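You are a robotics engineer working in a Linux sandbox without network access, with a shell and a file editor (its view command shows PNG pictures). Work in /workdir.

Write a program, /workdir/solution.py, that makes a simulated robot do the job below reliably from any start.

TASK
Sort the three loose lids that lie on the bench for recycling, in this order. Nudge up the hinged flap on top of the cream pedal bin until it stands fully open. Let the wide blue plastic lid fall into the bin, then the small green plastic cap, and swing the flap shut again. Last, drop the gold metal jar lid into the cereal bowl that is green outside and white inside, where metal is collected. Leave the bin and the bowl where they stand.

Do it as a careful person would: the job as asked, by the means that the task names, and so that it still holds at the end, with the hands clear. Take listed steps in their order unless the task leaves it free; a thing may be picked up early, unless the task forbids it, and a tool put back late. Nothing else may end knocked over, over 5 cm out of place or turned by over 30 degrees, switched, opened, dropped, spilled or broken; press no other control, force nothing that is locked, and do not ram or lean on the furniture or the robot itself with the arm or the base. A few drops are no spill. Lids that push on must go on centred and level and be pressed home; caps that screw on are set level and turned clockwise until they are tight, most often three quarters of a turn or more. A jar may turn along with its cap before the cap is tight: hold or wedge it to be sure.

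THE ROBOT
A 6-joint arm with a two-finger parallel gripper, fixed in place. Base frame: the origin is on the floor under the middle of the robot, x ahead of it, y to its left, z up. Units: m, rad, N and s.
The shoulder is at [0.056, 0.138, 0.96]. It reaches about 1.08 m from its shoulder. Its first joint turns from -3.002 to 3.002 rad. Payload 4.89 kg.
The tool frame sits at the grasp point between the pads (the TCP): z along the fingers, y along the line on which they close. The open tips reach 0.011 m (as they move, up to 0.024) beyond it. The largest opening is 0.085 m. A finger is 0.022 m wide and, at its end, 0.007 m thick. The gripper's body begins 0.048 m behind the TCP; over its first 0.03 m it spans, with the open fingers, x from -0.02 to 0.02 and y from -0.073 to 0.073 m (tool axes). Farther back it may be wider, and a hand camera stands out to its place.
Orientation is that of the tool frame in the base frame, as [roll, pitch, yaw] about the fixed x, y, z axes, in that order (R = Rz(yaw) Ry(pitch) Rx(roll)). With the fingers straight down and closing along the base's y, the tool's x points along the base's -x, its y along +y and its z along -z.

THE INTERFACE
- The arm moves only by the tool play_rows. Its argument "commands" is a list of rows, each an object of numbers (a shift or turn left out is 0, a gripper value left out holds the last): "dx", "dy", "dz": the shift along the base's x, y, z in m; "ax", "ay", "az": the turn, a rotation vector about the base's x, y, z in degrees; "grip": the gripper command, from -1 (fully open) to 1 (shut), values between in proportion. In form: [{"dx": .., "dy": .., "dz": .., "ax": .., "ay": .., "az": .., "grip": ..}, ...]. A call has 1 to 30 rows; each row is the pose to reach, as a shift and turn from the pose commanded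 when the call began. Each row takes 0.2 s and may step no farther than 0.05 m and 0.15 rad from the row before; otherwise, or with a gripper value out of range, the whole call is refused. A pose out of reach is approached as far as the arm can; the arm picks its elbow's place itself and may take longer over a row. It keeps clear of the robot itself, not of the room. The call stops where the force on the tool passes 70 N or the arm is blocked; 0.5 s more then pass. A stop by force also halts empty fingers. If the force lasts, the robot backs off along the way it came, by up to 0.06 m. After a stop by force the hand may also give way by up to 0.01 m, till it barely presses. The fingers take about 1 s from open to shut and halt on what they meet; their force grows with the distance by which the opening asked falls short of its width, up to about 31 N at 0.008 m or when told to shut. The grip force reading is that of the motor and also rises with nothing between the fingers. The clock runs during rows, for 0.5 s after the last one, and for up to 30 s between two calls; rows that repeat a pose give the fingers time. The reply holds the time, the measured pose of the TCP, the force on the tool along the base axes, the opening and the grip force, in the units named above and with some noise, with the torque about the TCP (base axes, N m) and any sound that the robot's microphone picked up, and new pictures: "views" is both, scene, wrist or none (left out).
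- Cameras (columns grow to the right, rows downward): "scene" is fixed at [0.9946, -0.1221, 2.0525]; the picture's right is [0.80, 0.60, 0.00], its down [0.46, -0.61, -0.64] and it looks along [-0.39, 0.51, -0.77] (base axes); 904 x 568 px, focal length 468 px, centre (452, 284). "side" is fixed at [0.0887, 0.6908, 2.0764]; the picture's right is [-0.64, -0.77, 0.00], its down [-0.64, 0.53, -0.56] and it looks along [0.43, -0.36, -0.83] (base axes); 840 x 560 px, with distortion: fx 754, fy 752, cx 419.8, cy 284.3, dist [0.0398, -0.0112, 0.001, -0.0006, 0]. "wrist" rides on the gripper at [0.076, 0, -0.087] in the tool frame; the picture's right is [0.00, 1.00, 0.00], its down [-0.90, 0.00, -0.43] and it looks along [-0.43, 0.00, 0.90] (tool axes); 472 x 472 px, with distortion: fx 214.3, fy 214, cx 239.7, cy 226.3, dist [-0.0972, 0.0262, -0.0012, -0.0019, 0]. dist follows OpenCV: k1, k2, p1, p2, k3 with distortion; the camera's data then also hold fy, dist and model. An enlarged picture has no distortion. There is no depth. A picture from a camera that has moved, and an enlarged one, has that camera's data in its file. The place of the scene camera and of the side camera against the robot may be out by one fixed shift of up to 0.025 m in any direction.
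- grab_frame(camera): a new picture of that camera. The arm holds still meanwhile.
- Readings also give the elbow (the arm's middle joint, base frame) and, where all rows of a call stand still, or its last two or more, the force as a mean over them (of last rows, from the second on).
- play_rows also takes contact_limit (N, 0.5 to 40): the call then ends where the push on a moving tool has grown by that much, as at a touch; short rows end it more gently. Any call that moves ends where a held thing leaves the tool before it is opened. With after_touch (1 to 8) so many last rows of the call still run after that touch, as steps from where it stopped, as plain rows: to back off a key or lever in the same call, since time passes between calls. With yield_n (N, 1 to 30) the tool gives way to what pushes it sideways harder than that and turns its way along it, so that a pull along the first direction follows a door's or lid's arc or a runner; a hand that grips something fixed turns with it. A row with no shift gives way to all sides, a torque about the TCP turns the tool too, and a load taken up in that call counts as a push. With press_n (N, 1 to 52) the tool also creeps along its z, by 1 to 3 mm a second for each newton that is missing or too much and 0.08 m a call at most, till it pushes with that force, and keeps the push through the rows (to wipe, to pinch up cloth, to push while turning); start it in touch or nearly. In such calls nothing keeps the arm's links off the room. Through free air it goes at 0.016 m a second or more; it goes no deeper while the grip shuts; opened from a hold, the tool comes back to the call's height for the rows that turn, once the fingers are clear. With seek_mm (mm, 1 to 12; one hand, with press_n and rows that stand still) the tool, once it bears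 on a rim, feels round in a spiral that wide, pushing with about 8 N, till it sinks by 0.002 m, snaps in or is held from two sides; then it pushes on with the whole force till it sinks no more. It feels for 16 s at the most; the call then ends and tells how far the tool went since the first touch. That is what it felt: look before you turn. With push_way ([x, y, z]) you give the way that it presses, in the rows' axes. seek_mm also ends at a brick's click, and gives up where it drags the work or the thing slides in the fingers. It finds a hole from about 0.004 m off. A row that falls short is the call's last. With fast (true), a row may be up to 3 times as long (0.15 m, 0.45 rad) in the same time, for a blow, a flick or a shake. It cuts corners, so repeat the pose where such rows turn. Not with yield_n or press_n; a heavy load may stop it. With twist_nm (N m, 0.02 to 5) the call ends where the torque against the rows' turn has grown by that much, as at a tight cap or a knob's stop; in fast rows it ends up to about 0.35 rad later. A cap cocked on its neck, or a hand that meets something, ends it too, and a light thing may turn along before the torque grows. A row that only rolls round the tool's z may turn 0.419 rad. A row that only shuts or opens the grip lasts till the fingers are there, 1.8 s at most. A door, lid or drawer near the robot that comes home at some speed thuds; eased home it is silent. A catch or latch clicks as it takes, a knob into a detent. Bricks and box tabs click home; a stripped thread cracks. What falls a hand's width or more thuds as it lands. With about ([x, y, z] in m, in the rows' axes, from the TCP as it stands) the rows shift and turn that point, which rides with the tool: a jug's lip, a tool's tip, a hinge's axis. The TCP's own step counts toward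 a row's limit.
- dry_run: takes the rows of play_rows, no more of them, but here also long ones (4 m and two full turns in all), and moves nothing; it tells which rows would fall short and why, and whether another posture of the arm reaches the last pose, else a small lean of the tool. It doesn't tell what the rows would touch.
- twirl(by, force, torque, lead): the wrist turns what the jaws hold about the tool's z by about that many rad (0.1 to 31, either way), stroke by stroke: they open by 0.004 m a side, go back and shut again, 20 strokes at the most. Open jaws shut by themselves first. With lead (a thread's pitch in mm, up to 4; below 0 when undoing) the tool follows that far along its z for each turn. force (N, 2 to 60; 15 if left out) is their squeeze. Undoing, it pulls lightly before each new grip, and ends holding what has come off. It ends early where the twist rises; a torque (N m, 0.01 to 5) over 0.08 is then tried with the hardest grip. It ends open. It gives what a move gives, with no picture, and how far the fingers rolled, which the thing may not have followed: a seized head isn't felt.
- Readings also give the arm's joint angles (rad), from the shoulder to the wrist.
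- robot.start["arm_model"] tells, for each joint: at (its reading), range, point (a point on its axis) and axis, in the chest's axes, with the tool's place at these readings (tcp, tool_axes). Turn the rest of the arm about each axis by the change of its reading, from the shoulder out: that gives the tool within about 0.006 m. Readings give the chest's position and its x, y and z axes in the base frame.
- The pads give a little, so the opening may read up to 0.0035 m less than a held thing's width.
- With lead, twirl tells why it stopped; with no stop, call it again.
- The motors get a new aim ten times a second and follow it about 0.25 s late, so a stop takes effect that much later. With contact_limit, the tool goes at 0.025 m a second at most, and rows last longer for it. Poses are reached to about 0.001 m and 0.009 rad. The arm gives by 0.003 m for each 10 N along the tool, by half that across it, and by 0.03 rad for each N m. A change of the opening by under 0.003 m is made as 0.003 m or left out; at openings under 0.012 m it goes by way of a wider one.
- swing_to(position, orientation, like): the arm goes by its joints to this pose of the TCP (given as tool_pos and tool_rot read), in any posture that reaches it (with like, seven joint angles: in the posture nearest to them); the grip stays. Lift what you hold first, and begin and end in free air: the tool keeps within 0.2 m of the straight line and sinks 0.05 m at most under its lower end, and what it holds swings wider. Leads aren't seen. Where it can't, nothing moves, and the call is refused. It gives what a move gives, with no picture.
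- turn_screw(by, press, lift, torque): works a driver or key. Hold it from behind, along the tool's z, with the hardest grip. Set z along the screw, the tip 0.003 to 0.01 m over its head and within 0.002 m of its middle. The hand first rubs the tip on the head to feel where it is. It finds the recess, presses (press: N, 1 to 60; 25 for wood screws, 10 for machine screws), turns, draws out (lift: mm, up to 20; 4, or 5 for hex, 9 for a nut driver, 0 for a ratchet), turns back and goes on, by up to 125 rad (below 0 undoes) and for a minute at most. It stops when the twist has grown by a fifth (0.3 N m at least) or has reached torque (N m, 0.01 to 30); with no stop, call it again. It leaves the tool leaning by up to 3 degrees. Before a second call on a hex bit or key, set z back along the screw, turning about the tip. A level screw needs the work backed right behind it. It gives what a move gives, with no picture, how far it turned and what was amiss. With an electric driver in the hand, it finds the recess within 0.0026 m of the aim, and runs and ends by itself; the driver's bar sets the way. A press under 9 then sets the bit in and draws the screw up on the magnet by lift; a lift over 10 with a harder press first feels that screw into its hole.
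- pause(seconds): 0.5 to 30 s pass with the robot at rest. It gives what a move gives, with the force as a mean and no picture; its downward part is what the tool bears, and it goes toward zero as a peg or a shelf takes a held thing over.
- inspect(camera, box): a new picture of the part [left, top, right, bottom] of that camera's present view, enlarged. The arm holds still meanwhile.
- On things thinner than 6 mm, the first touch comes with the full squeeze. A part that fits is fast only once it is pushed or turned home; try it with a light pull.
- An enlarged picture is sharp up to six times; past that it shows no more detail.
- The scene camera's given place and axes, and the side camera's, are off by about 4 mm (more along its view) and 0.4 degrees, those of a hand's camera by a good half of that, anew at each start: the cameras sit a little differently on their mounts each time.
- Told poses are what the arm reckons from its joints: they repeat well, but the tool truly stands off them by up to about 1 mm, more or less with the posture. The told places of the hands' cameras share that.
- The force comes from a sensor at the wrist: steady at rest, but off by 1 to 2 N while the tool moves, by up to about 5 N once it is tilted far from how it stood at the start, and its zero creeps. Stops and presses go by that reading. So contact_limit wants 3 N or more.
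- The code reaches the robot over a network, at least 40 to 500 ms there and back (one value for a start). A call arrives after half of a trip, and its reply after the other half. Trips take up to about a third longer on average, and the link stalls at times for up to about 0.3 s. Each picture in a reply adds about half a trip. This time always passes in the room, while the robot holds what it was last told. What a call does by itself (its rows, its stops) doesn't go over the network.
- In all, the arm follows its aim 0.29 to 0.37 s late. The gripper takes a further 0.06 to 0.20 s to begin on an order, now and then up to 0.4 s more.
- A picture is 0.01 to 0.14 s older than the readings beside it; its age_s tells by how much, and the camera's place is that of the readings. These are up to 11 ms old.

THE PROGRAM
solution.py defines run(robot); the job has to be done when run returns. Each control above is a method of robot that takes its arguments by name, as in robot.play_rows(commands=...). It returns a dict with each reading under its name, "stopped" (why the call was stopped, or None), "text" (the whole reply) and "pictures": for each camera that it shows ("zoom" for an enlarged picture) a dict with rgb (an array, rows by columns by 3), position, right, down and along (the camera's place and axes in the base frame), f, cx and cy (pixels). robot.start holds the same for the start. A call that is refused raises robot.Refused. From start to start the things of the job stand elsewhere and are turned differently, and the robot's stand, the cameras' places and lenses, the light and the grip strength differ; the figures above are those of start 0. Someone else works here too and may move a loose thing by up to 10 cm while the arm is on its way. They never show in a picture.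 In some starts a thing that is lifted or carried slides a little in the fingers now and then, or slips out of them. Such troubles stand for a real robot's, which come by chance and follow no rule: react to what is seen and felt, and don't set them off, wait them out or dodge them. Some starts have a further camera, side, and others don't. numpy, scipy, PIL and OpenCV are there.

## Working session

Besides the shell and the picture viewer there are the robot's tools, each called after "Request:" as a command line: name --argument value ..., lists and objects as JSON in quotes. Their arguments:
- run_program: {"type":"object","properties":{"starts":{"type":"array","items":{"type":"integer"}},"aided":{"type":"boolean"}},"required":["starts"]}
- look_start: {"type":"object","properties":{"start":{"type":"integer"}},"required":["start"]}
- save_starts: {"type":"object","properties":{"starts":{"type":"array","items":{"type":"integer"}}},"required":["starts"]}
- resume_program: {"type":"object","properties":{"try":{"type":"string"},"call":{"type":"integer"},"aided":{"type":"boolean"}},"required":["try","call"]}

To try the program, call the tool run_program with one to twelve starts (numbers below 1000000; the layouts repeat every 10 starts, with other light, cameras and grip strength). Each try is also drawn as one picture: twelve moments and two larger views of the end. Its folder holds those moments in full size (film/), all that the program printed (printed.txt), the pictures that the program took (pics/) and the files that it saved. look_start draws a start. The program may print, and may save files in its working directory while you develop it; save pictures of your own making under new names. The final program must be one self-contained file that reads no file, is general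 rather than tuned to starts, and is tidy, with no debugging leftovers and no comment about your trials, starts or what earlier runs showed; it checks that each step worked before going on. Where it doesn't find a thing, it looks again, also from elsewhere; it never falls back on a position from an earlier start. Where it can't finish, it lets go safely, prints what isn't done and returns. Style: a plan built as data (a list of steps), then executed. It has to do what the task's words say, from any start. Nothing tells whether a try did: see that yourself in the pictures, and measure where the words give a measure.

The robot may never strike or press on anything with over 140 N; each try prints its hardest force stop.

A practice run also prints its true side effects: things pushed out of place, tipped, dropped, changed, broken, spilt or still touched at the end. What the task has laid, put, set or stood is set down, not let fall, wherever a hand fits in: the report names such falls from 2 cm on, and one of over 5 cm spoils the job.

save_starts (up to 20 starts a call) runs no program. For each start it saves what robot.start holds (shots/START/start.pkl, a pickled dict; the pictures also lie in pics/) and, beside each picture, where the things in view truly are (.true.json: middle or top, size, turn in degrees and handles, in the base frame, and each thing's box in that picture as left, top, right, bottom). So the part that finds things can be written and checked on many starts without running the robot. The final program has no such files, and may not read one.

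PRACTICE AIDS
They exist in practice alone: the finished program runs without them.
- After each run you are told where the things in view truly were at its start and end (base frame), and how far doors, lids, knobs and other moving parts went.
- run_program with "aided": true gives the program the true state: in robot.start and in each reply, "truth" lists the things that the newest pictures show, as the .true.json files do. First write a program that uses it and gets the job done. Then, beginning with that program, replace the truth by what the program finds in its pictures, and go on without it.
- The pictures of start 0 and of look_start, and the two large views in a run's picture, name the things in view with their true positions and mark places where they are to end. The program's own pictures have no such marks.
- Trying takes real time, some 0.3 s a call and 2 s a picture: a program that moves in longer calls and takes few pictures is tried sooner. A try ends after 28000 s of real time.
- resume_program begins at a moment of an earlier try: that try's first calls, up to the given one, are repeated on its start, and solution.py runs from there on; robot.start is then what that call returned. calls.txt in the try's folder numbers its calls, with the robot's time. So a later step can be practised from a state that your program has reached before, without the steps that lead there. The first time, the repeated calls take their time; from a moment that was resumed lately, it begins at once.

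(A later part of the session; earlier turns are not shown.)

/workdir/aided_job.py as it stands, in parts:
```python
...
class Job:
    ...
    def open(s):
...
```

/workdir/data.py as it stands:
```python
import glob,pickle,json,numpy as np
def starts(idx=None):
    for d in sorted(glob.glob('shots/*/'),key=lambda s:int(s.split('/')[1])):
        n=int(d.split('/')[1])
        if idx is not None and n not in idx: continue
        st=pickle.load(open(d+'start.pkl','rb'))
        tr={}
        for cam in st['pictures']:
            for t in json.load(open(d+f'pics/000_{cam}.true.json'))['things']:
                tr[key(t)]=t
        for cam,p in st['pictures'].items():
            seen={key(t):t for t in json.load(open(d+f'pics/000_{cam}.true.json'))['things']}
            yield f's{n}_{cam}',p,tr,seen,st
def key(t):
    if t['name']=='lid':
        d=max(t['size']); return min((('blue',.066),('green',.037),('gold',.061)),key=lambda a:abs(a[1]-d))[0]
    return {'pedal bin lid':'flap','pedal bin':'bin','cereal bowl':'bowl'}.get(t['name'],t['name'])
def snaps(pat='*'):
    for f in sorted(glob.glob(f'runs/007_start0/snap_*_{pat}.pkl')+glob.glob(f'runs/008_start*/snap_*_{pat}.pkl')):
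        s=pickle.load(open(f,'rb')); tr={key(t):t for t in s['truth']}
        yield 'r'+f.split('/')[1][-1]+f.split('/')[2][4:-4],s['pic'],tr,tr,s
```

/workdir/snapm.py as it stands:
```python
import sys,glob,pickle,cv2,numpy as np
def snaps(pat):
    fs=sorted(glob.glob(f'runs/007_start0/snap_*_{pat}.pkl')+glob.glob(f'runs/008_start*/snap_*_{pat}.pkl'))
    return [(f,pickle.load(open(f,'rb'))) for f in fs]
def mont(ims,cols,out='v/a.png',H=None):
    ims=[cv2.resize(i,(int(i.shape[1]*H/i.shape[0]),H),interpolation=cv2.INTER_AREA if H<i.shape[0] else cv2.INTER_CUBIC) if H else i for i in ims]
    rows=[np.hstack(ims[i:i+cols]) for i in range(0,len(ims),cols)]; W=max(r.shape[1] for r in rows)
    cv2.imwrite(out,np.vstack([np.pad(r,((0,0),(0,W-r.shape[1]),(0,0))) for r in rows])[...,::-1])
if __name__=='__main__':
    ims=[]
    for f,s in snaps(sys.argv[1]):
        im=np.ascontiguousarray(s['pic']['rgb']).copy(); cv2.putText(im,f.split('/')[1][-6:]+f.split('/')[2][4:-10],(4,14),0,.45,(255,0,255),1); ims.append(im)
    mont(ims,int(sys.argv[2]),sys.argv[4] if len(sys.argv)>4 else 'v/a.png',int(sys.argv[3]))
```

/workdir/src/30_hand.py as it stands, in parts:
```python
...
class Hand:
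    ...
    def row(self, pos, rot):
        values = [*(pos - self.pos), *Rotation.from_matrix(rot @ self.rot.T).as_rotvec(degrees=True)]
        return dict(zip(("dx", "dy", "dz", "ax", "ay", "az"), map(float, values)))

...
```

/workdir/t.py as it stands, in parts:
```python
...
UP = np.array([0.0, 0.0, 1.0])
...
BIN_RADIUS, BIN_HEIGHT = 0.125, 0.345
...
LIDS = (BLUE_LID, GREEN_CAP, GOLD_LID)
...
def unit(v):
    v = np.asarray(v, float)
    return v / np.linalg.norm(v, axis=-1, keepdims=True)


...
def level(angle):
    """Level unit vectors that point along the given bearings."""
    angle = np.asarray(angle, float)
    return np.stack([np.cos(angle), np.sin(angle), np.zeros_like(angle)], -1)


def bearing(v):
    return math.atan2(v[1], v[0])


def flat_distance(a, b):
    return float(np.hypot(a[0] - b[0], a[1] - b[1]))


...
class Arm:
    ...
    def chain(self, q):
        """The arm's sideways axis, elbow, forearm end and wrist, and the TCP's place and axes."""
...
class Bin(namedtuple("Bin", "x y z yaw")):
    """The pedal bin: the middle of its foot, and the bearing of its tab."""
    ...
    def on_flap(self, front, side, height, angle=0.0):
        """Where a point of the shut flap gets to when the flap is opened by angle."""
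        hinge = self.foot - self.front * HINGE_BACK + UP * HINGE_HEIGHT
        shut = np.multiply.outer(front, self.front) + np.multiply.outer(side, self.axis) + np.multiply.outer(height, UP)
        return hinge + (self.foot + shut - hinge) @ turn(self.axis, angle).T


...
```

```bash
cd /workdir && cat > plot.py <<'E'
import cv2,numpy as np
class Plot:
    def __init__(s,xr,yr,size=800,step=.5):
        s.xr,s.yr,s.n=xr,yr,size; s.im=np.full((size,size,3),255,np.uint8)
        for x in np.arange(np.ceil(xr[0]/step)*step,xr[1],step):
            cv2.line(s.im,s.p(x,yr[0]),s.p(x,yr[1]),(220,220,220)); cv2.putText(s.im,'%.2g'%x,(s.p(x,0)[0],size-4),0,.4,(0,0,0))
        for y in np.arange(np.ceil(yr[0]/step)*step,yr[1],step):
            cv2.line(s.im,s.p(xr[0],y),s.p(xr[1],y),(220,220,220)); cv2.putText(s.im,'%.2g'%y,(2,s.p(0,y)[1]),0,.4,(0,0,0))
    def p(s,x,y): return int((x-s.xr[0])/(s.xr[1]-s.xr[0])*s.n),int((s.yr[1]-y)/(s.yr[1]-s.yr[0])*s.n)
    def dots(s,xs,ys,c):
        for x,y in zip(xs,ys): cv2.circle(s.im,s.p(x,y),1,c,-1)
E
python3 - <<'E'
from data import *
import cv2, itertools
from plot import Plot
print({(c,p.get('model'),tuple(p['rgb'].shape)) for c,p in ((n.split('_')[1],p) for n,p,*_ in starts())})
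print(list(next(starts())[1].keys()))
A=Plot((-1.5,1),(-2,1.5)); B=Plot((-2,2),(-2.5,1))
rng=np.random.default_rng(0)
for n,p,tr,seen,_ in itertools.chain(starts(),snaps('hover*'),snaps('binA*'),snaps('low*')):
    L=np.log(cv2.GaussianBlur(p['rgb'].astype(np.float32),(0,0),.7)+8)
    for k in ('blue','green','gold'):
        if k not in seen or seen[k]['centre'][2]>.93: continue
        l,t,r,b=seen[k]['box']; w,h=r-l,b-t
        if min(w,h)<8 or min(w,h)<.6*max(w,h) or ('wrist' in n and b>260): continue
        yy,xx=np.mgrid[:L.shape[0],:L.shape[1]]; d=np.hypot((xx-(l+r)/2)/(w/2),(yy-(t+b)/2)/(h/2))
        bg=np.median(L[(d>1.3)&(d<3)],0); 
        for m,col,cnt in ((d<.7,{'blue':(255,0,0),'green':(0,160,0),'gold':(0,160,255)}[k],15),((d>1.25)&(d<1.8),(90,90,90),8)):
            v=L[m]-bg; v=v[rng.integers(len(v),size=cnt)]
            A.dots(v[:,0]-v[:,1],v[:,2]-v[:,1],col); B.dots(v[:,2]-(v[:,0]+v[:,1])/2,v[:,1],col)
cv2.imwrite('v/a.png',np.hstack([A.im,B.im]))
E
```

```text
{('side', 'radial', (560, 840, 3)), ('scene', None, (568, 904, 3)), ('wrist', 'radial', (472, 472, 3))}
['position', 'right', 'down', 'along', 'f', 'cx', 'cy', 'age_s', 'rgb']Traceback (most recent call last):
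  File "<stdin>", line 12, in <module>
KeyError: 'box'
```

View /workdir/v/a.png

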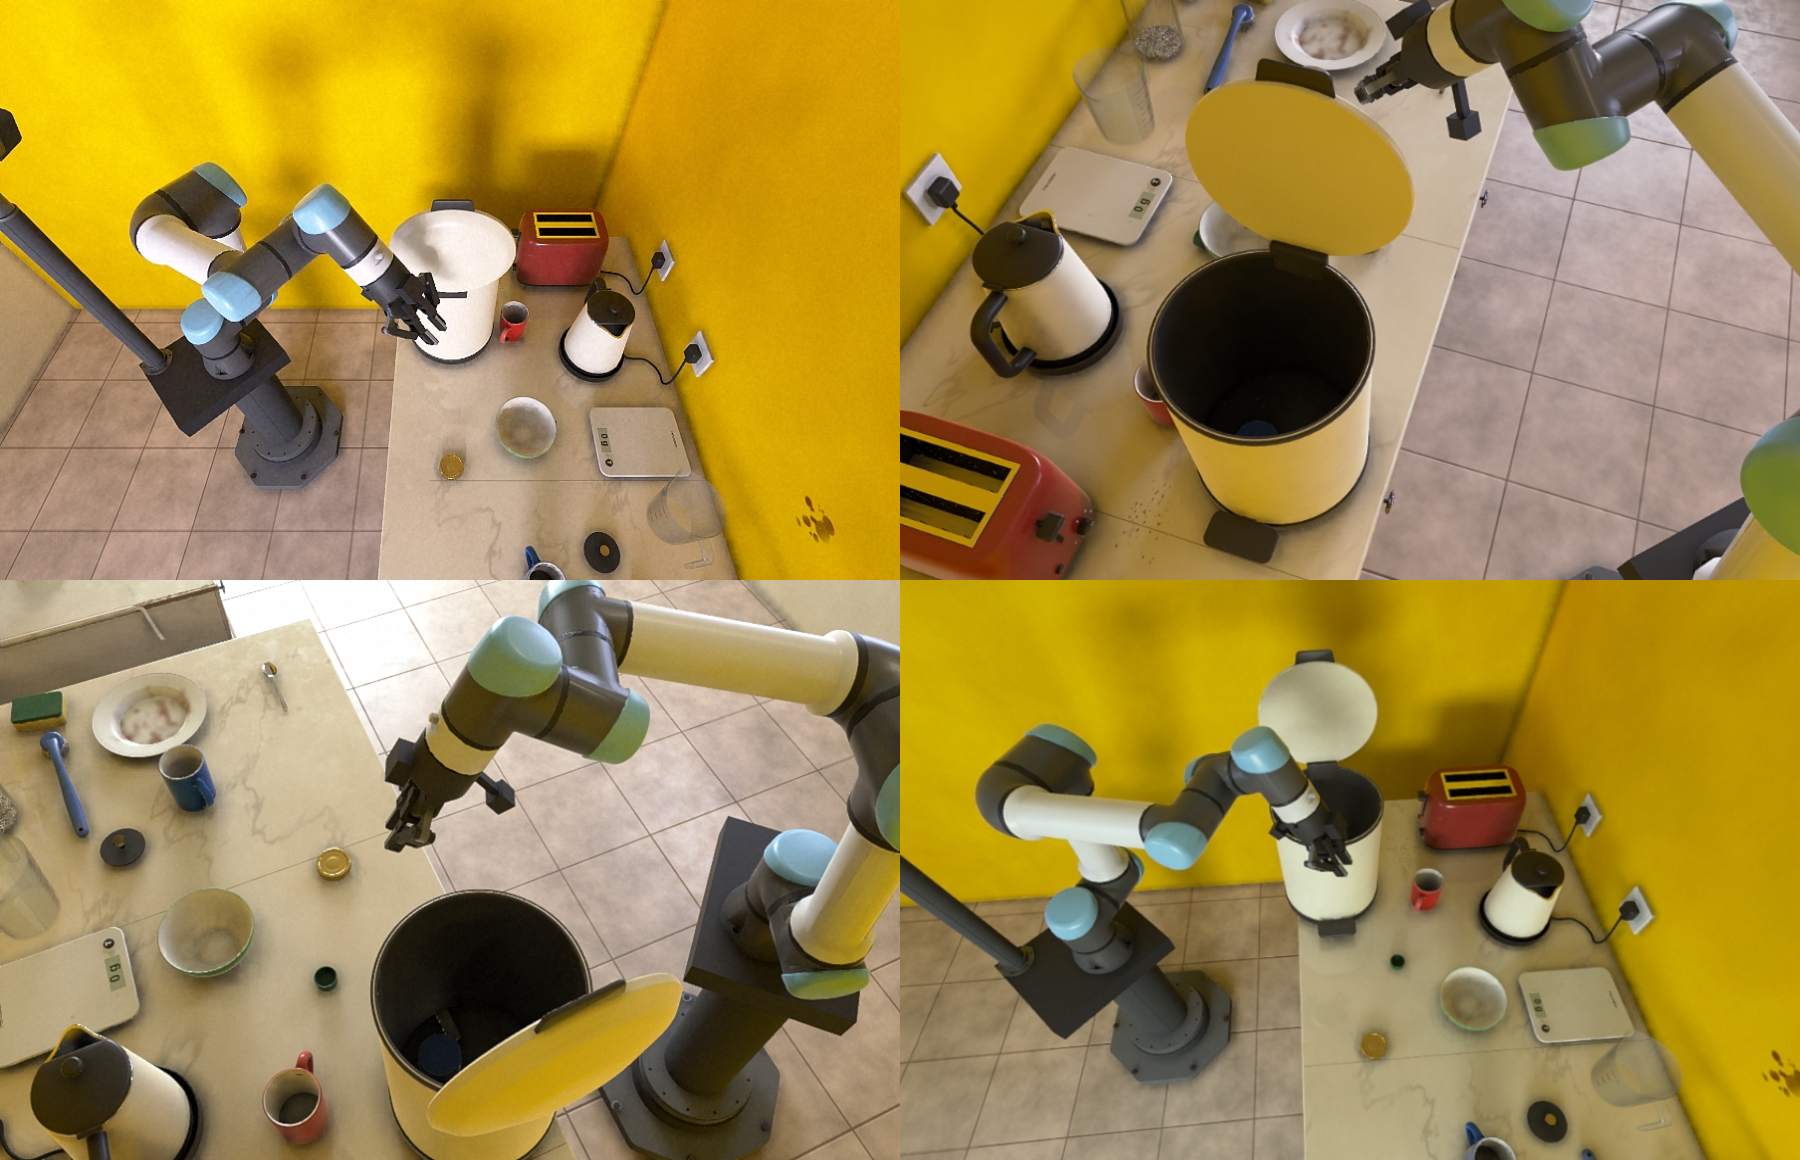

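```bash
cd /workdir && cat > src/40_view.py <<'E'
# ---------------------------------------------------------------- pictures

class View:
    """A picture and its camera. Colours are kept as logarithms, so that differences don't depend on the light."""

    def __init__(self, picture):
        self.eye = np.array(picture["position"], float)
        self.axes = np.array([picture["right"], picture["down"], picture["along"]], float)
        self.focal = np.array([picture["f"], picture.get("fy", picture["f"])], float)
        self.middle = np.array([picture["cx"], picture["cy"]], float) - 0.5
        self.dist = np.array(picture.get("dist", np.zeros(5)), float)
        self.colours = np.log(np.asarray(picture["rgb"], np.float32) + 8)
        self.size = np.array(self.colours.shape[1::-1])
        self.blurred = {}

    def project(self, points):
        local = (points - self.eye) @ self.axes.T
        depth = np.maximum(local[..., 2], 1e-4)
        x, y = local[..., 0] / depth, local[..., 1] / depth
        k1, k2, p1, p2, k3 = self.dist
        r2 = np.minimum(x * x + y * y, 3.0)
        scale = 1 + r2 * (k1 + r2 * (k2 + r2 * k3)) + 2 * (p1 * y + p2 * x)
        return np.stack([x * scale + p2 * r2, y * scale + p1 * r2], -1) * self.focal + self.middle

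    def on_level(self, pixel, z):
        """Where the pixel's line of sight meets the level z, or None."""
        plane = np.reshape((np.asarray(pixel, float) - self.middle) / self.focal, (1, 1, 2))
        ray = np.append(cv2.undistortPoints(plane, np.eye(3), self.dist), 1) @ self.axes
        return self.eye + ray * (z - self.eye[2]) / ray[2] if ray[2] < -0.15 else None

    def shows(self, pixels):
        return np.all((pixels >= 0) & (pixels <= self.size - 1), -1)

    def smooth(self, blur):
        if blur not in self.blurred:
            self.blurred[blur] = cv2.GaussianBlur(self.colours, (0, 0), blur)
        return self.blurred[blur]

    def sample(self, image, pixels):
        """The image's values at an array of pixels."""
        flat = np.clip(pixels, -1, self.size).reshape(-1, 2).astype(np.float32)
        padded = np.pad(flat, ((0, -len(flat) % 256), (0, 0))).reshape(-1, 256, 2)
        values = cv2.remap(image, padded, None, cv2.INTER_LINEAR, borderMode=cv2.BORDER_REPLICATE)
        return values.reshape(padded.size // 2, -1)[:len(flat)].reshape(pixels.shape[:-1] + image.shape[2:])

    def at(self, points, blur=0.7):
        return self.sample(self.smooth(blur), self.project(points))


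E
cat > lib.py <<'E'
import glob
for _f in sorted(glob.glob('/workdir/src/[0-5]*.py')): exec(compile(open(_f).read(),_f,'exec'))
E
python3 - <<'E'
from data import *
from lib import *
from plot import Plot
A=Plot((-1.5,1),(-2,1.5)); B=Plot((-2,2),(-2.5,1))
rng=np.random.default_rng(0)
for n,p,tr,seen,_ in itertools.chain(starts(),snaps('hover*'),snaps('binA*'),snaps('low*')):
    v=View(p); L=v.smooth(.7)
    for lid in LIDS:
        k=lid.colour
        if k not in seen or seen[k]['centre'][2]>.93: continue
        if 'box' in seen[k]: l,t,r,b=seen[k]['box']
        else:
            uv=v.project(np.array(seen[k]['centre'])+level(np.linspace(0,6.28,20))*lid.diameter/2); l,t=uv.min(0); r,b=uv.max(0)
        w,h=r-l,b-t
        if min(w,h)<8 or min(w,h)<.6*max(w,h) or ('wrist' in n and b>260) or l<0 or t<0 or r>v.size[0]: continue
        yy,xx=np.mgrid[:L.shape[0],:L.shape[1]]; d=np.hypot((xx-(l+r)/2)/(w/2),(yy-(t+b)/2)/(h/2))
        bg=np.median(L[(d>1.3)&(d<3)],0); 
        for m,col,cnt in ((d<.7,{'blue':(255,0,0),'green':(0,160,0),'gold':(0,160,255)}[k],15),((d>1.35)&(d<1.8),(90,90,90),8)):
            x=L[m]-bg; x=x[rng.integers(len(x),size=cnt)]
            A.dots(x[:,0]-x[:,1],x[:,2]-x[:,1],col); B.dots(x[:,2]-(x[:,0]+x[:,1])/2,x[:,1],col)
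cv2.imwrite('v/a.png',np.hstack([A.im,B.im]))
E
```

```text
(no output)
```

View /workdir/v/a.png

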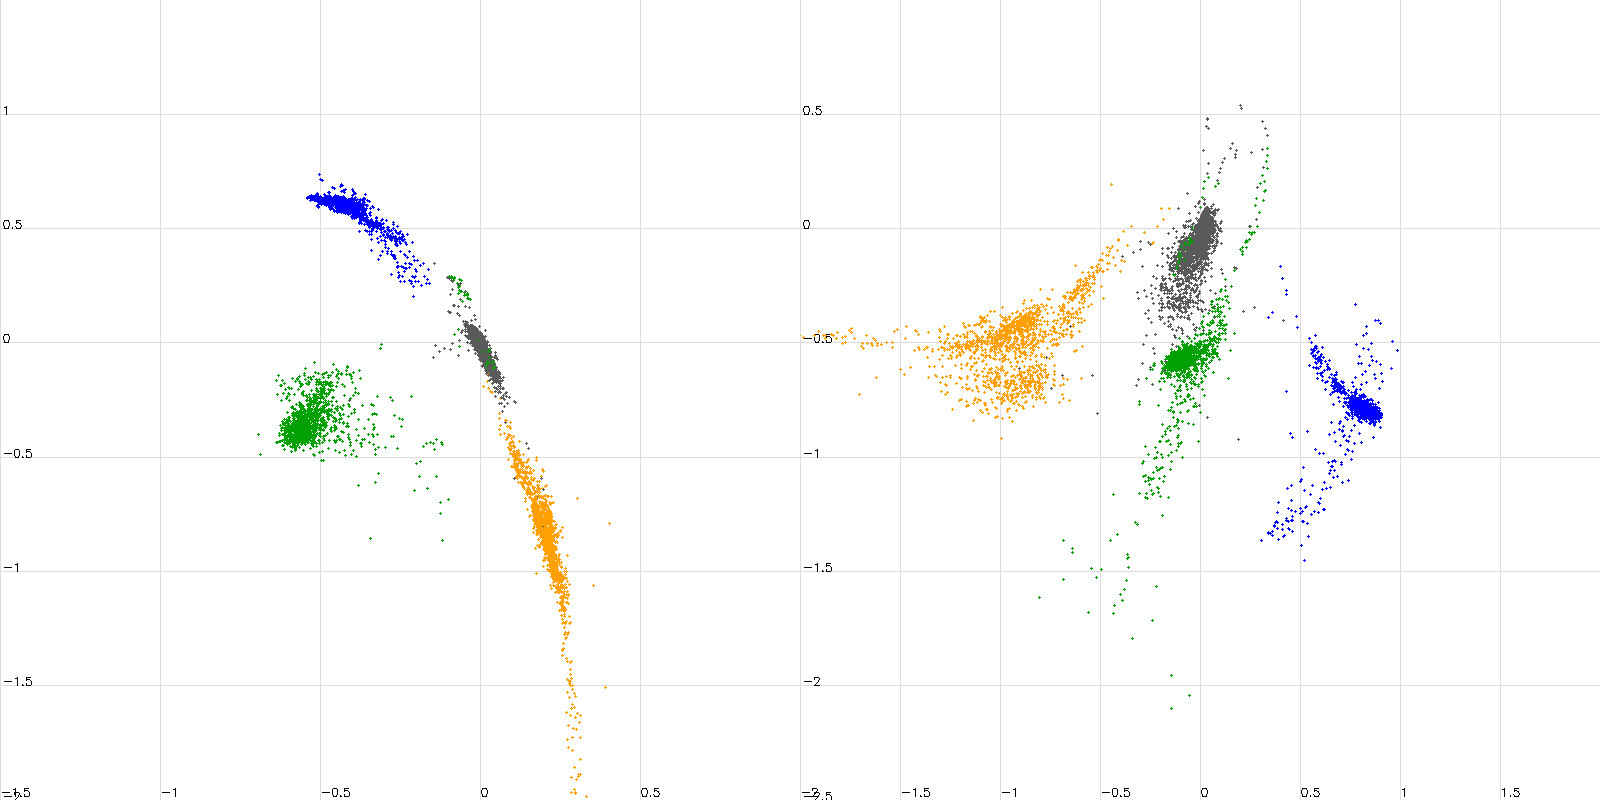

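Request:
save_starts --starts '[100,101,102,103,104,105,106,107,108,109,110,111,112,113,114,115,116,117,118,119]'

```text
shots/100: start.pkl, pics/000_scene.true.json, pics/000_wrist.true.json, pics/000_side.true.json
shots/101: start.pkl, pics/000_scene.true.json, pics/000_wrist.true.json, pics/000_side.true.json
shots/102: start.pkl, pics/000_scene.true.json, pics/000_wrist.true.json, pics/000_side.true.json
shots/103: start.pkl, pics/000_scene.true.json, pics/000_wrist.true.json, pics/000_side.true.json
shots/104: start.pkl, pics/000_scene.true.json, pics/000_wrist.true.json, pics/000_side.true.json
shots/105: start.pkl, pics/000_scene.true.json, pics/000_wrist.true.json, pics/000_side.true.json
shots/106: start.pkl, pics/000_scene.true.json, pics/000_wrist.true.json, pics/000_side.true.json
shots/107: start.pkl, pics/000_scene.true.json, pics/000_wrist.true.json, pics/000_side.true.json
shots/108: start.pkl, pics/000_scene.true.json, pics/000_wrist.true.json, pics/000_side.true.json
shots/109: start.pkl, pics/000_scene.true.json, pics/000_wrist.true.json, pics/000_side.true.json
shots/110: start.pkl, pics/000_scene.true.json, pics/000_wrist.true.json, pics/000_side.true.json
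shots/111: start.pkl, pics/000_scene.true.json, pics/000_wrist.true.json, pics/000_side.true.json
shots/112: start.pkl, pics/000_scene.true.json, pics/000_wrist.true.json, pics/000_side.true.json
shots/113: start.pkl, pics/000_scene.true.json, pics/000_wrist.true.json, pics/000_side.true.json
shots/114: start.pkl, pics/000_scene.true.json, pics/000_wrist.true.json, pics/000_side.true.json
shots/115: start.pkl, pics/000_scene.true.json, pics/000_wrist.true.json, pics/000_side.true.json
shots/116: start.pkl, pics/000_scene.true.json, pics/000_wrist.true.json, pics/000_side.true.json
shots/117: start.pkl, pics/000_scene.true.json, pics/000_wrist.true.json, pics/000_side.true.json
shots/118: start.pkl, pics/000_scene.true.json, pics/000_wrist.true.json, pics/000_side.true.json
shots/119: start.pkl, pics/000_scene.true.json, pics/000_wrist.true.json, pics/000_side.true.json
```

```bash
cd /workdir && python3 - <<'E'
from data import *
from lib import *
from snapm import mont
# rectified side profile from the fork view + unrolled wall from binA
ims=[]
for n,p,tr,seen,s in snaps('binA_wrist'):
    v=View(p); b=Bin(*s['bin']); th=bearing(v.eye-b.foot)
    hs=np.arange(-.02,.39,.0005)[::-1]; a=th+np.linspace(-1.1,1.1,150)
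    P=b.foot+level(a)[None]*.125+UP*hs[:,None,None]
    im=np.exp(v.sample(v.colours,v.project(P)))-8
    prof=im[:,55:95].mean((1,2)); g=np.gradient(cv2.GaussianBlur(prof[:,None],(0,0),1.5)[:,0])
    def pk(lo,hi,sg): m=(hs>lo)&(hs<hi); return hs[m][np.argmax(sg*g[m])]
    print(n,'band top',pk(.335,.36,-1).round(4),'band bot',pk(.32,.345,1).round(4),'foot top',pk(0,.05,-1).round(4))
    ims.append(np.clip(im,0,255).astype(np.uint8))
mont(ims,10)
ims=[]
for n,p,tr,seen,s in list(snaps('binA_wrist'))+list(snaps('binB_wrist')):
    v=View(p); b=Bin(*s['bin']); row=[]
    for h in (.03,.351):
        f,sd=np.meshgrid(np.arange(.08,.22,.001),np.arange(-.08,.08,.001))
        im=np.clip(np.exp(v.sample(v.colours,v.project(b.on_flap(f,sd,np.full(f.shape,h)))))-8,0,255).astype(np.uint8)
        for x in (45,64,95): im[::4,x]=(255,0,255)
        for y in (40,80,120): im[y,::4]=(255,0,255)
        row.append(im)
    ims.append(np.vstack(row))
mont(ims,10,'v/b.png',440)
E
```

```text
r0_01_binA_wrist band top 0.352 band bot 0.3425 foot top 0.044
r1_01_binA_wrist band top 0.3505 band bot 0.343 foot top 0.04
r2_01_binA_wrist band top 0.3525 band bot 0.3445 foot top 0.0475
r3_01_binA_wrist band top 0.3485 band bot 0.341 foot top 0.032
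r4_01_binA_wrist band top 0.343 band bot 0.3355 foot top 0.022
r5_01_binA_wrist band top 0.354 band bot 0.3445 foot top 0.0495
r6_01_binA_wrist band top 0.3455 band bot 0.3365 foot top 0.0255
r7_01_binA_wrist band top 0.352 band bot 0.3425 foot top 0.04
r8_01_binA_wrist band top 0.3545 band bot 0.3445 foot top 0.0495
r9_01_binA_wrist band top 0.348 band bot 0.339 foot top 0.0295
```

View /workdir/v/b.png

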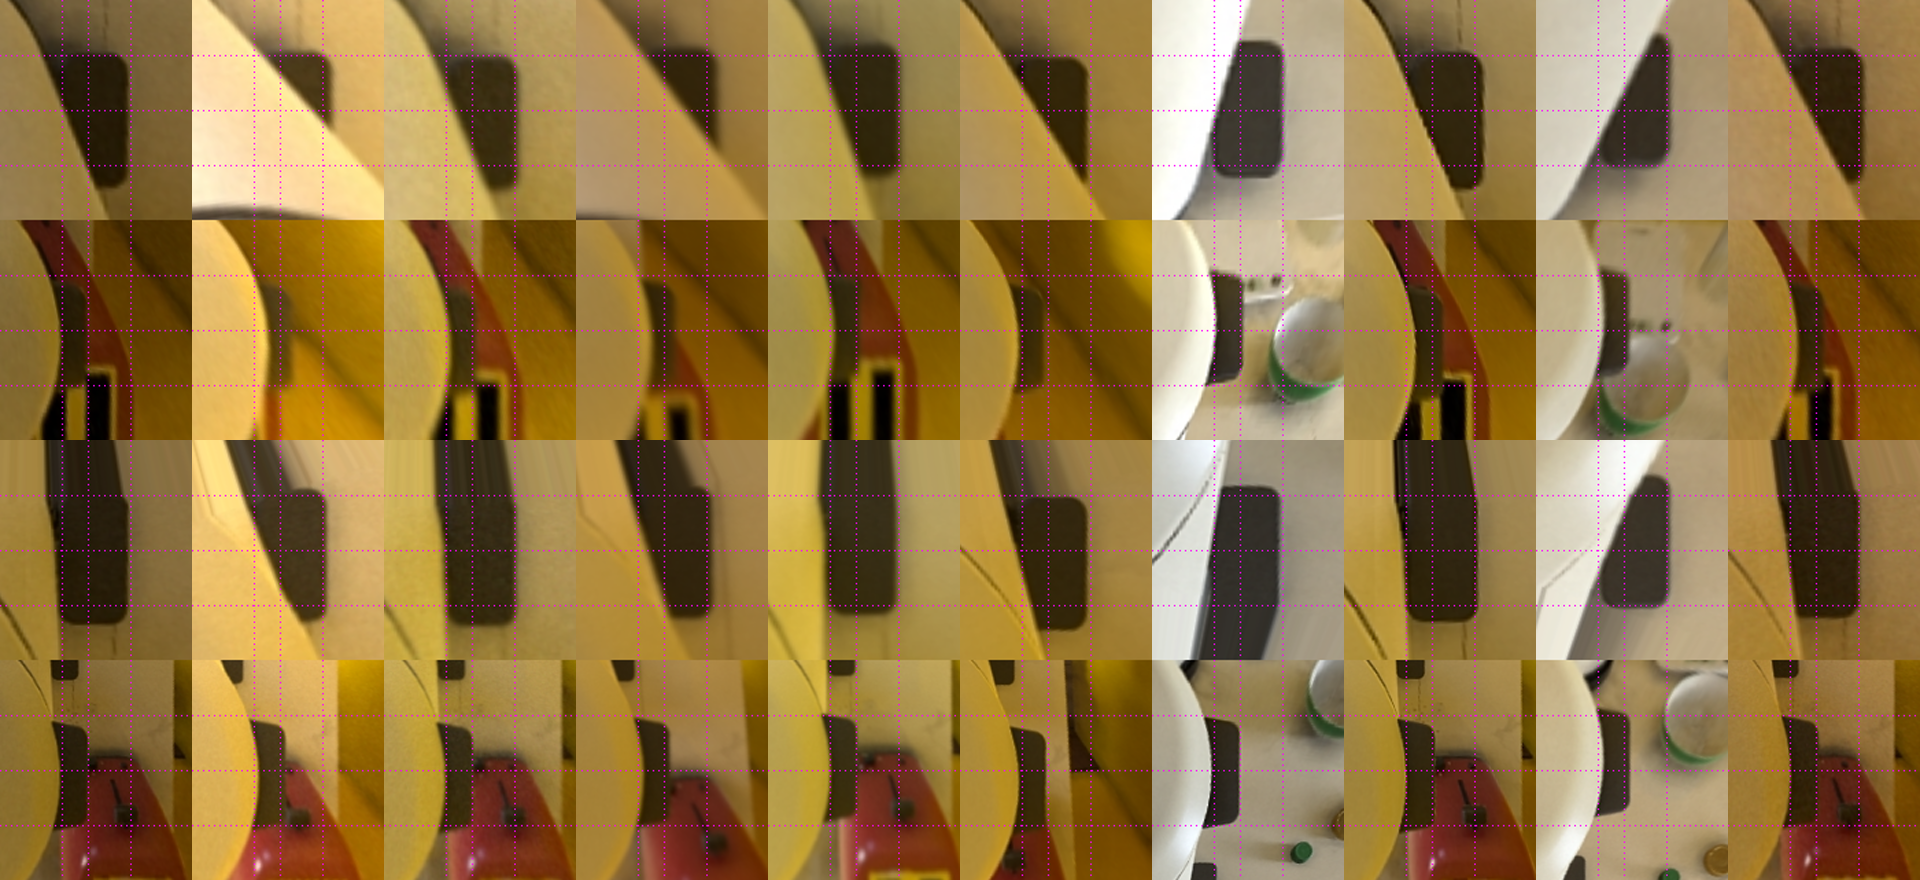

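```bash
cd /workdir && python3 - <<'E'
from data import *
from lib import *
from snapm import mont
ims=[]
for n,p,tr,seen,s in list(snaps('fork_wrist')):
    v=View(p); b=Bin(*s['bin']); th=bearing(v.eye-b.foot); d=flat_distance(v.eye,b.foot)
    r,z=np.meshgrid(np.arange(.07,.16,.00025),np.arange(.30,.40,.00025)[::-1])
    sg=np.sign(np.cross(v.eye-b.foot,b.front)[2])
    P=b.foot+level(th+sg*np.arccos(r/d))*r[...,None]+UP*z[...,None]
    im=np.exp(v.sample(v.colours,v.project(P)))-8; im=np.clip(im*200/np.percentile(im,95),0,255).astype(np.uint8)
    im[::40,::4]=(255,0,255); im[::4,::40]=(255,0,255)
    ims.append(im)
mont(ims,5)
E
```

```text
(no output)
```

View /workdir/v/a.png

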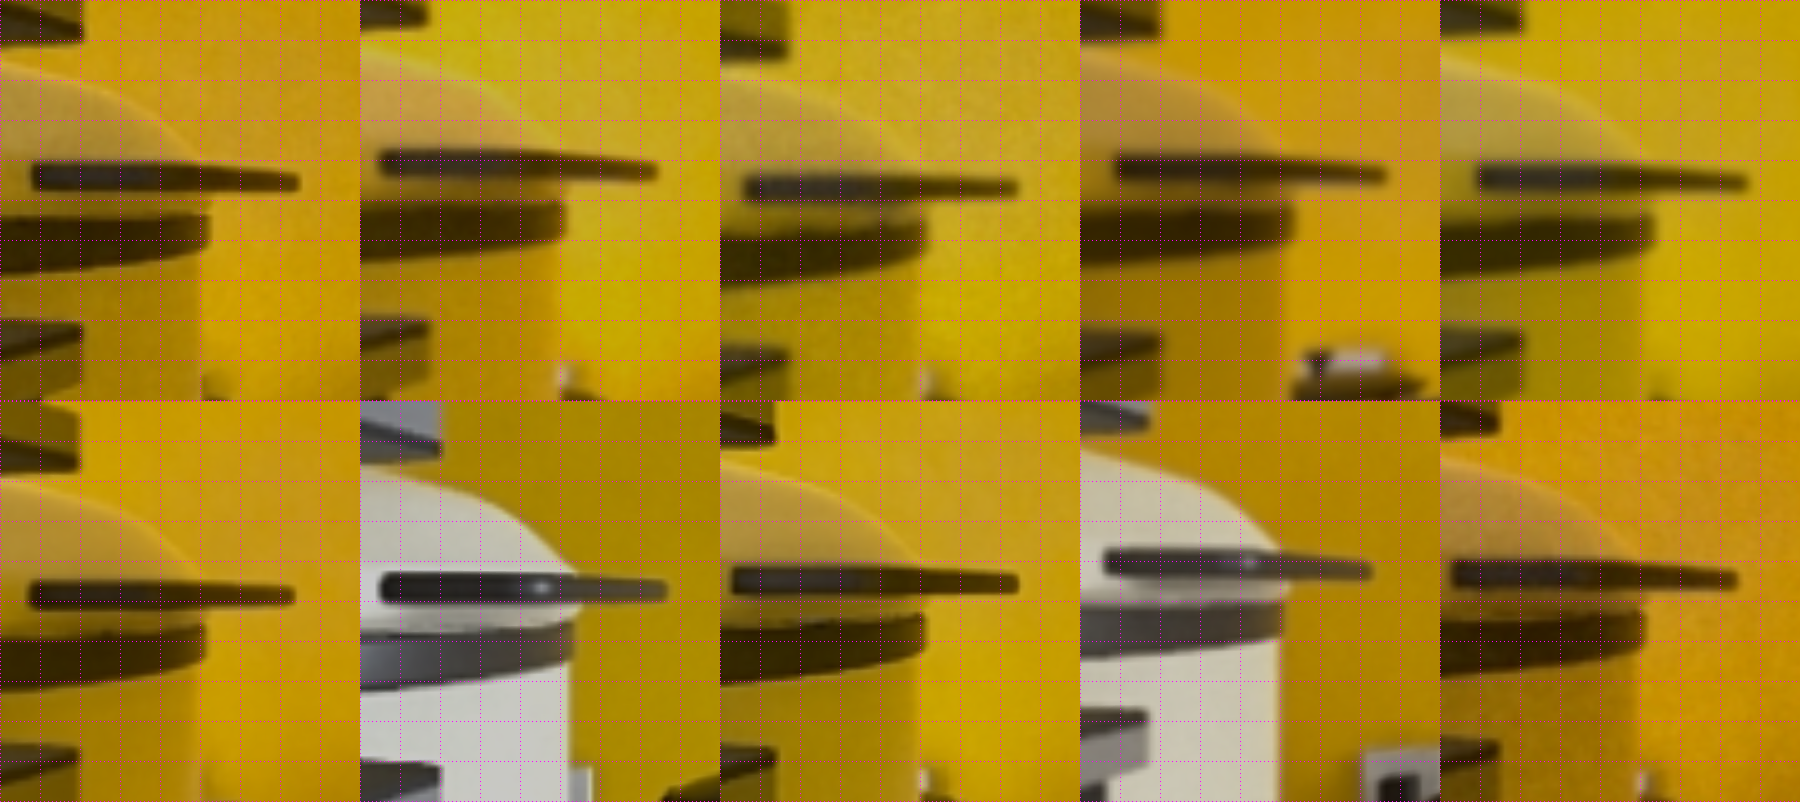

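```bash
cd /workdir && python3 - <<'E'
s=open('src/40_view.py').read()
s=s.rstrip('\n')+'''

    def beside(self, curve, reach, sides=(1, -1)):
        """The colours reach pixels to the left (1) and right (-1) of a curve; zero outside the picture."""
        pixels = self.project(curve)
        left = unit(np.gradient(pixels, axis=-2) + 1e-9)[..., ::-1] * [reach, -reach]
        image, inside = self.smooth(0.7 * reach), self.shows(pixels)[..., None]
        return [self.sample(image, pixels + side * left) * inside for side in sides]

    def edge(self, curve, reach):
        """How clearly the colour changes across a curve, from 0 to 1."""
        left, right = self.beside(curve, reach)
        return evidence(np.linalg.norm(left - right, axis=-1), 0.3)


def evidence(contrast, half):
    """The mean of contrasts along the last axis, each counted from 0 to 1, so that no strong one rules."""
    contrast = np.maximum(contrast, 0)
    return np.mean(contrast / (contrast + half), -1)


def climb(score, guess, spread):
    """Seeks the highest score near the guess, by batches of random tries that close in on it."""
    random, best = np.random.default_rng(0), np.array(guess, float)
    middle, cover = best, np.diag(np.square(spread))
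    for _ in range(9):
        tries = np.vstack([best, random.multivariate_normal(middle, cover, 120)])
        scores = score(tries)
        leaders = tries[np.argsort(-scores)[:14]]
        best, middle = leaders[0], leaders.mean(0)
        cover = 0.25 * cover + 0.9 * np.cov(leaders.T)
    return best, float(scores.max())


def peaks(points, scores, apart, count):
    """The best-scoring points that lie apart from each other."""
    scores, found = scores.copy(), []
    while len(found) < count and np.isfinite(scores).any():
        found.append(points[np.argmax(scores)])
        scores[np.linalg.norm(points - found[-1], axis=-1) < apart] = -np.inf
    return found


def ring(centres, radius, height, bearings):
    return centres[..., None, :] + level(bearings) * radius + UP * height


def facing(view, centres):
    """The bearing and the level distance of the camera, from each centre."""
    offset = view.eye - centres
    return np.arctan2(offset[..., 1:2], offset[..., :1]), np.hypot(offset[..., :1], offset[..., 1:2])


'''
open('src/40_view.py','w').write(s)
open('src/42_bin.py','w').write('''# ---------------------------------------------------------------- seeing the bin

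WALL_RADIUS, BAND_RADIUS, BAND_LOW, BAND_HIGH, FOOT_HEIGHT = 0.1205, 0.1225, 0.337, 0.3465, 0.016
DOME = (0.119, 0.359)

def bin_terms(view, feet, reach):
    toward, distance = facing(view, feet)
    half = np.arccos(np.minimum(WALL_RADIUS / distance, 0.95))
    near = toward + half * np.linspace(-0.85, 0.85, 15)
    above, = view.beside(ring(feet, BAND_RADIUS, BAND_HIGH, near), reach, [1])
    band, = view.beside(ring(feet, BAND_RADIUS, (BAND_LOW + BAND_HIGH) / 2, near), reach, [0])
    below, = view.beside(ring(feet, BAND_RADIUS, BAND_LOW, near), reach, [-1])
    wall, foot = view.beside(ring(feet, WALL_RADIUS, FOOT_HEIGHT, near), reach)
    heights = UP * np.linspace(0.04, 0.31, 6)[:, None]
    sides = [view.edge(ring(feet, WALL_RADIUS, 0, toward + side * half) + heights, reach) for side in (1, -1)]
    dome = view.edge(ring(feet, *DOME, toward + np.linspace(1.7, 2 * np.pi - 1.7, 13)), reach)
    skin = view.at(np.concatenate([ring(feet, WALL_RADIUS, 0.26, near[..., 1::3]), ring(feet, 0.075, 0.374, toward + np.arange(6))], -2), 1.5)
    return np.array([evidence((np.minimum(above, below) - band)[..., 1], 0.3), evidence((wall - foot)[..., 1], 0.3), sum(sides) / 2, dome, is_cream(view, skin).mean(-1)])


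def is_cream(view, colours):
    red, green, blue = np.moveaxis(colours, -1, 0)
    return (green > np.median(view.colours[::8, ::8, 1]) - 0.5) & (abs(red - green - 0.15) < 0.22) & (abs(blue - green + 0.7) < 0.8)


def bin_score(view, feet, reach):
    band, foot, sides, dome, cream = bin_terms(view, feet, reach)
    return (0.35 * band + 0.15 * foot + 0.25 * sides + 0.25 * dome) * cream


def fit_bin(view, guess, spread):
    foot = guess
    for reach, share in ((3.0, 1.0), (1.2, 0.25)):
        foot, score = climb(lambda feet: bin_score(view, feet, reach), foot, [spread * share] * 3)
    return foot, score


def spot_bin(view, benches):
    x, y, z = np.meshgrid(np.arange(-0.2, 1.1, 0.014), np.arange(-1.0, 1.1, 0.014), benches)
    feet = np.stack([x, y, z], -1)[abs(np.hypot(x, y) - 0.75) < 0.35]
    feet = feet[view.shows(view.project(feet + UP * BIN_HEIGHT))]
    scores = np.concatenate([bin_score(view, part, 3.0) for part in np.array_split(feet, 1 + len(feet) // 4000)])
    return sorted([fit_bin(view, foot, 0.02) for foot in peaks(feet, scores, 0.08, 6)], key=lambda fit: -fit[1])


''')
E
cat > tb.py <<'E'
from data import *
from lib import *
import time,sys
for n,p,tr,seen,st in starts(eval(sys.argv[1])):
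    if 'wrist' in n: continue
    v=View(p); t=time.time(); fs=spot_bin(v,np.arange(.72,1.01,.06)); c=np.array(tr['bin']['centre'][:2]+[.9])
    f,sc=fs[0]; wrong=[s for g,s in fs if flat_distance(g,c)>.08]
    print(n,((f-c)*1000).round(),round(sc,2),bin_terms(v,f[None],1.2)[:,0].round(2),'wrong',round(max(wrong),2) if wrong else None,round(time.time()-t,1))
E
python3 tb.py 'range(10)'
```

```text
s0_scene [ -2. -10.  29.] 0.62 [0.41 0.67 0.71 0.79 1.  ] wrong 0.24 0.8
s0_side [-6.  1. 37.] 0.42 [0.33 0.19 0.6  0.5  1.  ] wrong 0.2 0.7
s1_scene [-23.  -8.  25.] 0.63 [0.44 0.69 0.71 0.78 1.  ] wrong 0.22 0.9
s1_side [ 4. -2. 28.] 0.43 [0.44 0.   0.51 0.58 1.  ] wrong 0.21 0.7
s2_scene [-1. -9. 24.] 0.65 [0.48 0.66 0.72 0.8  1.  ] wrong 0.23 0.8
s2_side [-5.  4. 37.] 0.42 [0.36 0.23 0.61 0.59 0.91] wrong 0.21 0.7
s3_scene [12.  5. 38.] 0.44 [0.49 0.   0.51 0.56 1.  ] wrong 0.2 0.8
s3_side [-6. -1. 21.] 0.59 [0.45 0.58 0.7  0.7  1.  ] wrong 0.28 0.9
s4_scene [11.  4. 28.] 0.58 [0.44 0.48 0.67 0.72 1.  ] wrong 0.3 1.0
s4_side [ 6. -1. 25.] 0.53 [0.35 0.62 0.72 0.76 0.91] wrong 0.32 0.8
s5_scene [ 7. -3. 26.] 0.61 [0.44 0.58 0.74 0.76 1.  ] wrong 0.3 0.8
s5_side [ 466.  -24. -102.] 0.24 [0.17 0.06 0.23 0.46 1.  ] wrong 0.24 0.8
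s6_scene [14.  8. 30.] 0.4 [0.46 0.   0.41 0.69 0.91] wrong 0.24 0.8
s6_side [-6. -1. 27.] 0.59 [0.45 0.39 0.7  0.8  1.  ] wrong 0.25 0.8
s7_scene [-1.  8. 22.] 0.44 [0.52 0.   0.56 0.46 1.  ] wrong 0.25 0.9
s7_side [-2. -7. 28.] 0.41 [0.09 0.42 0.62 0.82 0.91] wrong 0.26 0.7
s8_scene [ 4. -9. 35.] 0.33 [0.07 0.45 0.49 0.46 1.  ] wrong 0.17 0.6
s8_side [  6. -11.  35.] 0.57 [0.38 0.46 0.7  0.78 1.  ] wrong 0.25 0.7
s9_scene [ 0. -9. 38.] 0.41 [0.22 0.35 0.67 0.82 0.82] wrong 0.26 0.7
s9_side [-9. -4. 33.] 0.41 [0.35 0.2  0.6  0.58 0.91] wrong 0.21 0.6
```

```bash
cd /workdir && cat > tb2.py <<'E'
from data import *
from lib import *
import time,sys
E=[]
for n,p,tr,seen,s in snaps(sys.argv[1]):
    v=View(p); c=np.array(s['bin'][:3]); t=time.time()
    f,sc=fit_bin(v,c+[.02,-.02,.03],.03); th=bearing(v.eye-c); e=(f-c)*1000; e=np.array([e@level(th),e@level(th+np.pi/2),e[2]]); E.append(e)
    print(n,e.round(1),round(sc,2),bin_terms(v,f[None],1.2)[:,0].round(2),round(time.time()-t,1))
print(np.mean(E,0).round(1),np.std(E,0).round(1))
E
python3 tb2.py binA_wrist; python3 tb2.py binAshut_wrist
```

```text
r0_01_binA_wrist [0.8 3.5 4.2] 0.66 [0.58 0.55 0.72 0.75 1.  ] 0.1
r1_01_binA_wrist [ 3.9 -1.4  8.3] 0.57 [0.5  0.49 0.64 0.63 1.  ] 0.1
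r2_01_binA_wrist [1.9 1.9 7.7] 0.55 [0.47 0.4  0.66 0.65 1.  ] 0.1
r3_01_binA_wrist [ 5.3 -2.8  7.8] 0.59 [0.5  0.51 0.65 0.69 1.  ] 0.1
r4_01_binA_wrist [ 7.4 -0.1  5.9] 0.6 [0.5  0.52 0.69 0.71 1.  ] 0.1
r5_01_binA_wrist [-2.2  5.6  2.5] 0.64 [0.58 0.57 0.72 0.69 1.  ] 0.1
r6_01_binA_wrist [ 7.9 -3.1  9.1] 0.62 [0.56 0.57 0.69 0.67 1.  ] 0.1
r7_01_binA_wrist [ 5.2 -0.1 11.4] 0.61 [0.57 0.36 0.71 0.72 1.  ] 0.1
r8_01_binA_wrist [-0.8  1.   4.7] 0.64 [0.59 0.61 0.67 0.7  1.  ] 0.1
r9_01_binA_wrist [7.  0.9 9.8] 0.66 [0.57 0.57 0.73 0.76 1.  ] 0.1
[3.6 0.5 7.1] [3.4 2.6 2.6]
r0_20_binAshut_wrist [0.8 3.7 4.2] 0.64 [0.57 0.56 0.71 0.73 1.  ] 0.1
r1_20_binAshut_wrist [ 3.8 -0.9  7.4] 0.57 [0.53 0.5  0.66 0.59 1.  ] 0.1
r2_33_binAshut_wrist [1.5 1.6 7.2] 0.54 [0.48 0.42 0.65 0.61 1.  ] 0.1
r3_20_binAshut_wrist [ 5.  -3.   6.7] 0.58 [0.51 0.55 0.64 0.65 1.  ] 0.1
r4_20_binAshut_wrist [7.7 0.  5.6] 0.59 [0.5  0.53 0.67 0.66 1.  ] 0.1
r5_20_binAshut_wrist [-2.1  5.6  2.2] 0.63 [0.59 0.58 0.7  0.65 1.  ] 0.1
r7_20_binAshut_wrist [ 4.5 -0.1 10.5] 0.62 [0.55 0.51 0.69 0.71 1.  ] 0.1
r8_26_binAshut_wrist [-0.9  1.2  4.3] 0.63 [0.58 0.62 0.66 0.66 1.  ] 0.1
r9_20_binAshut_wrist [7.6 1.2 9.8] 0.66 [0.58 0.59 0.72 0.76 1.  ] 0.1
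[3.1 1.  6.4] [3.3 2.4 2.5]
```

```bash
cd /workdir && python3 - <<'E'
from data import *
from lib import *
# radii of each feature, measured about the true axis, averaged over starts
D=[(View(p),np.array(s['bin'][:3])) for n,p,tr,seen,s in snaps('binA_wrist')]
def best(fn,rs):
    out=[]
    for v,c in D:
        sc=[fn(v,c,r) for r in rs]; out.append(rs[np.argmax(sc)])
    return np.round(np.mean(out),4),np.round(np.std(out),4)
rs=np.arange(.108,.14,.00025)
def arc(v,c,lo,hi,n=15): t,d=facing(v,c); h=np.arccos(.122/d); return t+h*np.linspace(lo,hi,n)
def step(v,c,r,z,a,sg): l,rr=v.beside(ring(c,r,z,a),1.); return evidence(sg*(np.exp(l)-np.exp(rr))[:,1]/100,2)
for lo,hi in ((-.85,-.5),(-.2,.2),(.5,.85)):
    print(lo,hi,'band low',best(lambda v,c,r:step(v,c,r,.337,arc(v,c,lo,hi),-1),rs),'high',best(lambda v,c,r:step(v,c,r,.3465,arc(v,c,lo,hi),1),rs),'foot',best(lambda v,c,r:step(v,c,r,.016,arc(v,c,lo,hi),1),rs))
for sd in (1,-1):
    print('side',sd,best(lambda v,c,r:v.edge(ring(c,r,0,arc(v,c,sd,sd,1))+UP*np.linspace(.04,.31,12)[:,None],1.),rs))
for a,b in ((1.3,1.9),(2,2.6),(2.8,3.5),(3.7,4.3),(4.4,5)):
    print('dome',a,b,best(lambda v,c,r:v.edge(ring(c,r,.359,facing(v,c)[0]+np.linspace(a,b,9)),1.),rs))
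E
```

```text
-0.85 -0.5 band low (np.float64(0.1229), np.float64(0.0034)) high (np.float64(0.1228), np.float64(0.0033)) foot (np.float64(0.1195), np.float64(0.0038))
-0.2 0.2 band low (np.float64(0.122), np.float64(0.0024)) high (np.float64(0.1222), np.float64(0.0024)) foot (np.float64(0.1186), np.float64(0.003))
0.5 0.85 band low (np.float64(0.1235), np.float64(0.0014)) high (np.float64(0.1233), np.float64(0.0013)) foot (np.float64(0.1206), np.float64(0.002))
side 1 (np.float64(0.1231), np.float64(0.0016))
side -1 (np.float64(0.122), np.float64(0.0037))
dome 1.3 1.9 (np.float64(0.1239), np.float64(0.0019))
dome 2 2.6 (np.float64(0.1312), np.float64(0.0048))
dome 2.8 3.5 (np.float64(0.1366), np.float64(0.0035))
dome 3.7 4.3 (np.float64(0.1296), np.float64(0.0049))
dome 4.4 5 (np.float64(0.1244), np.float64(0.0039))
```

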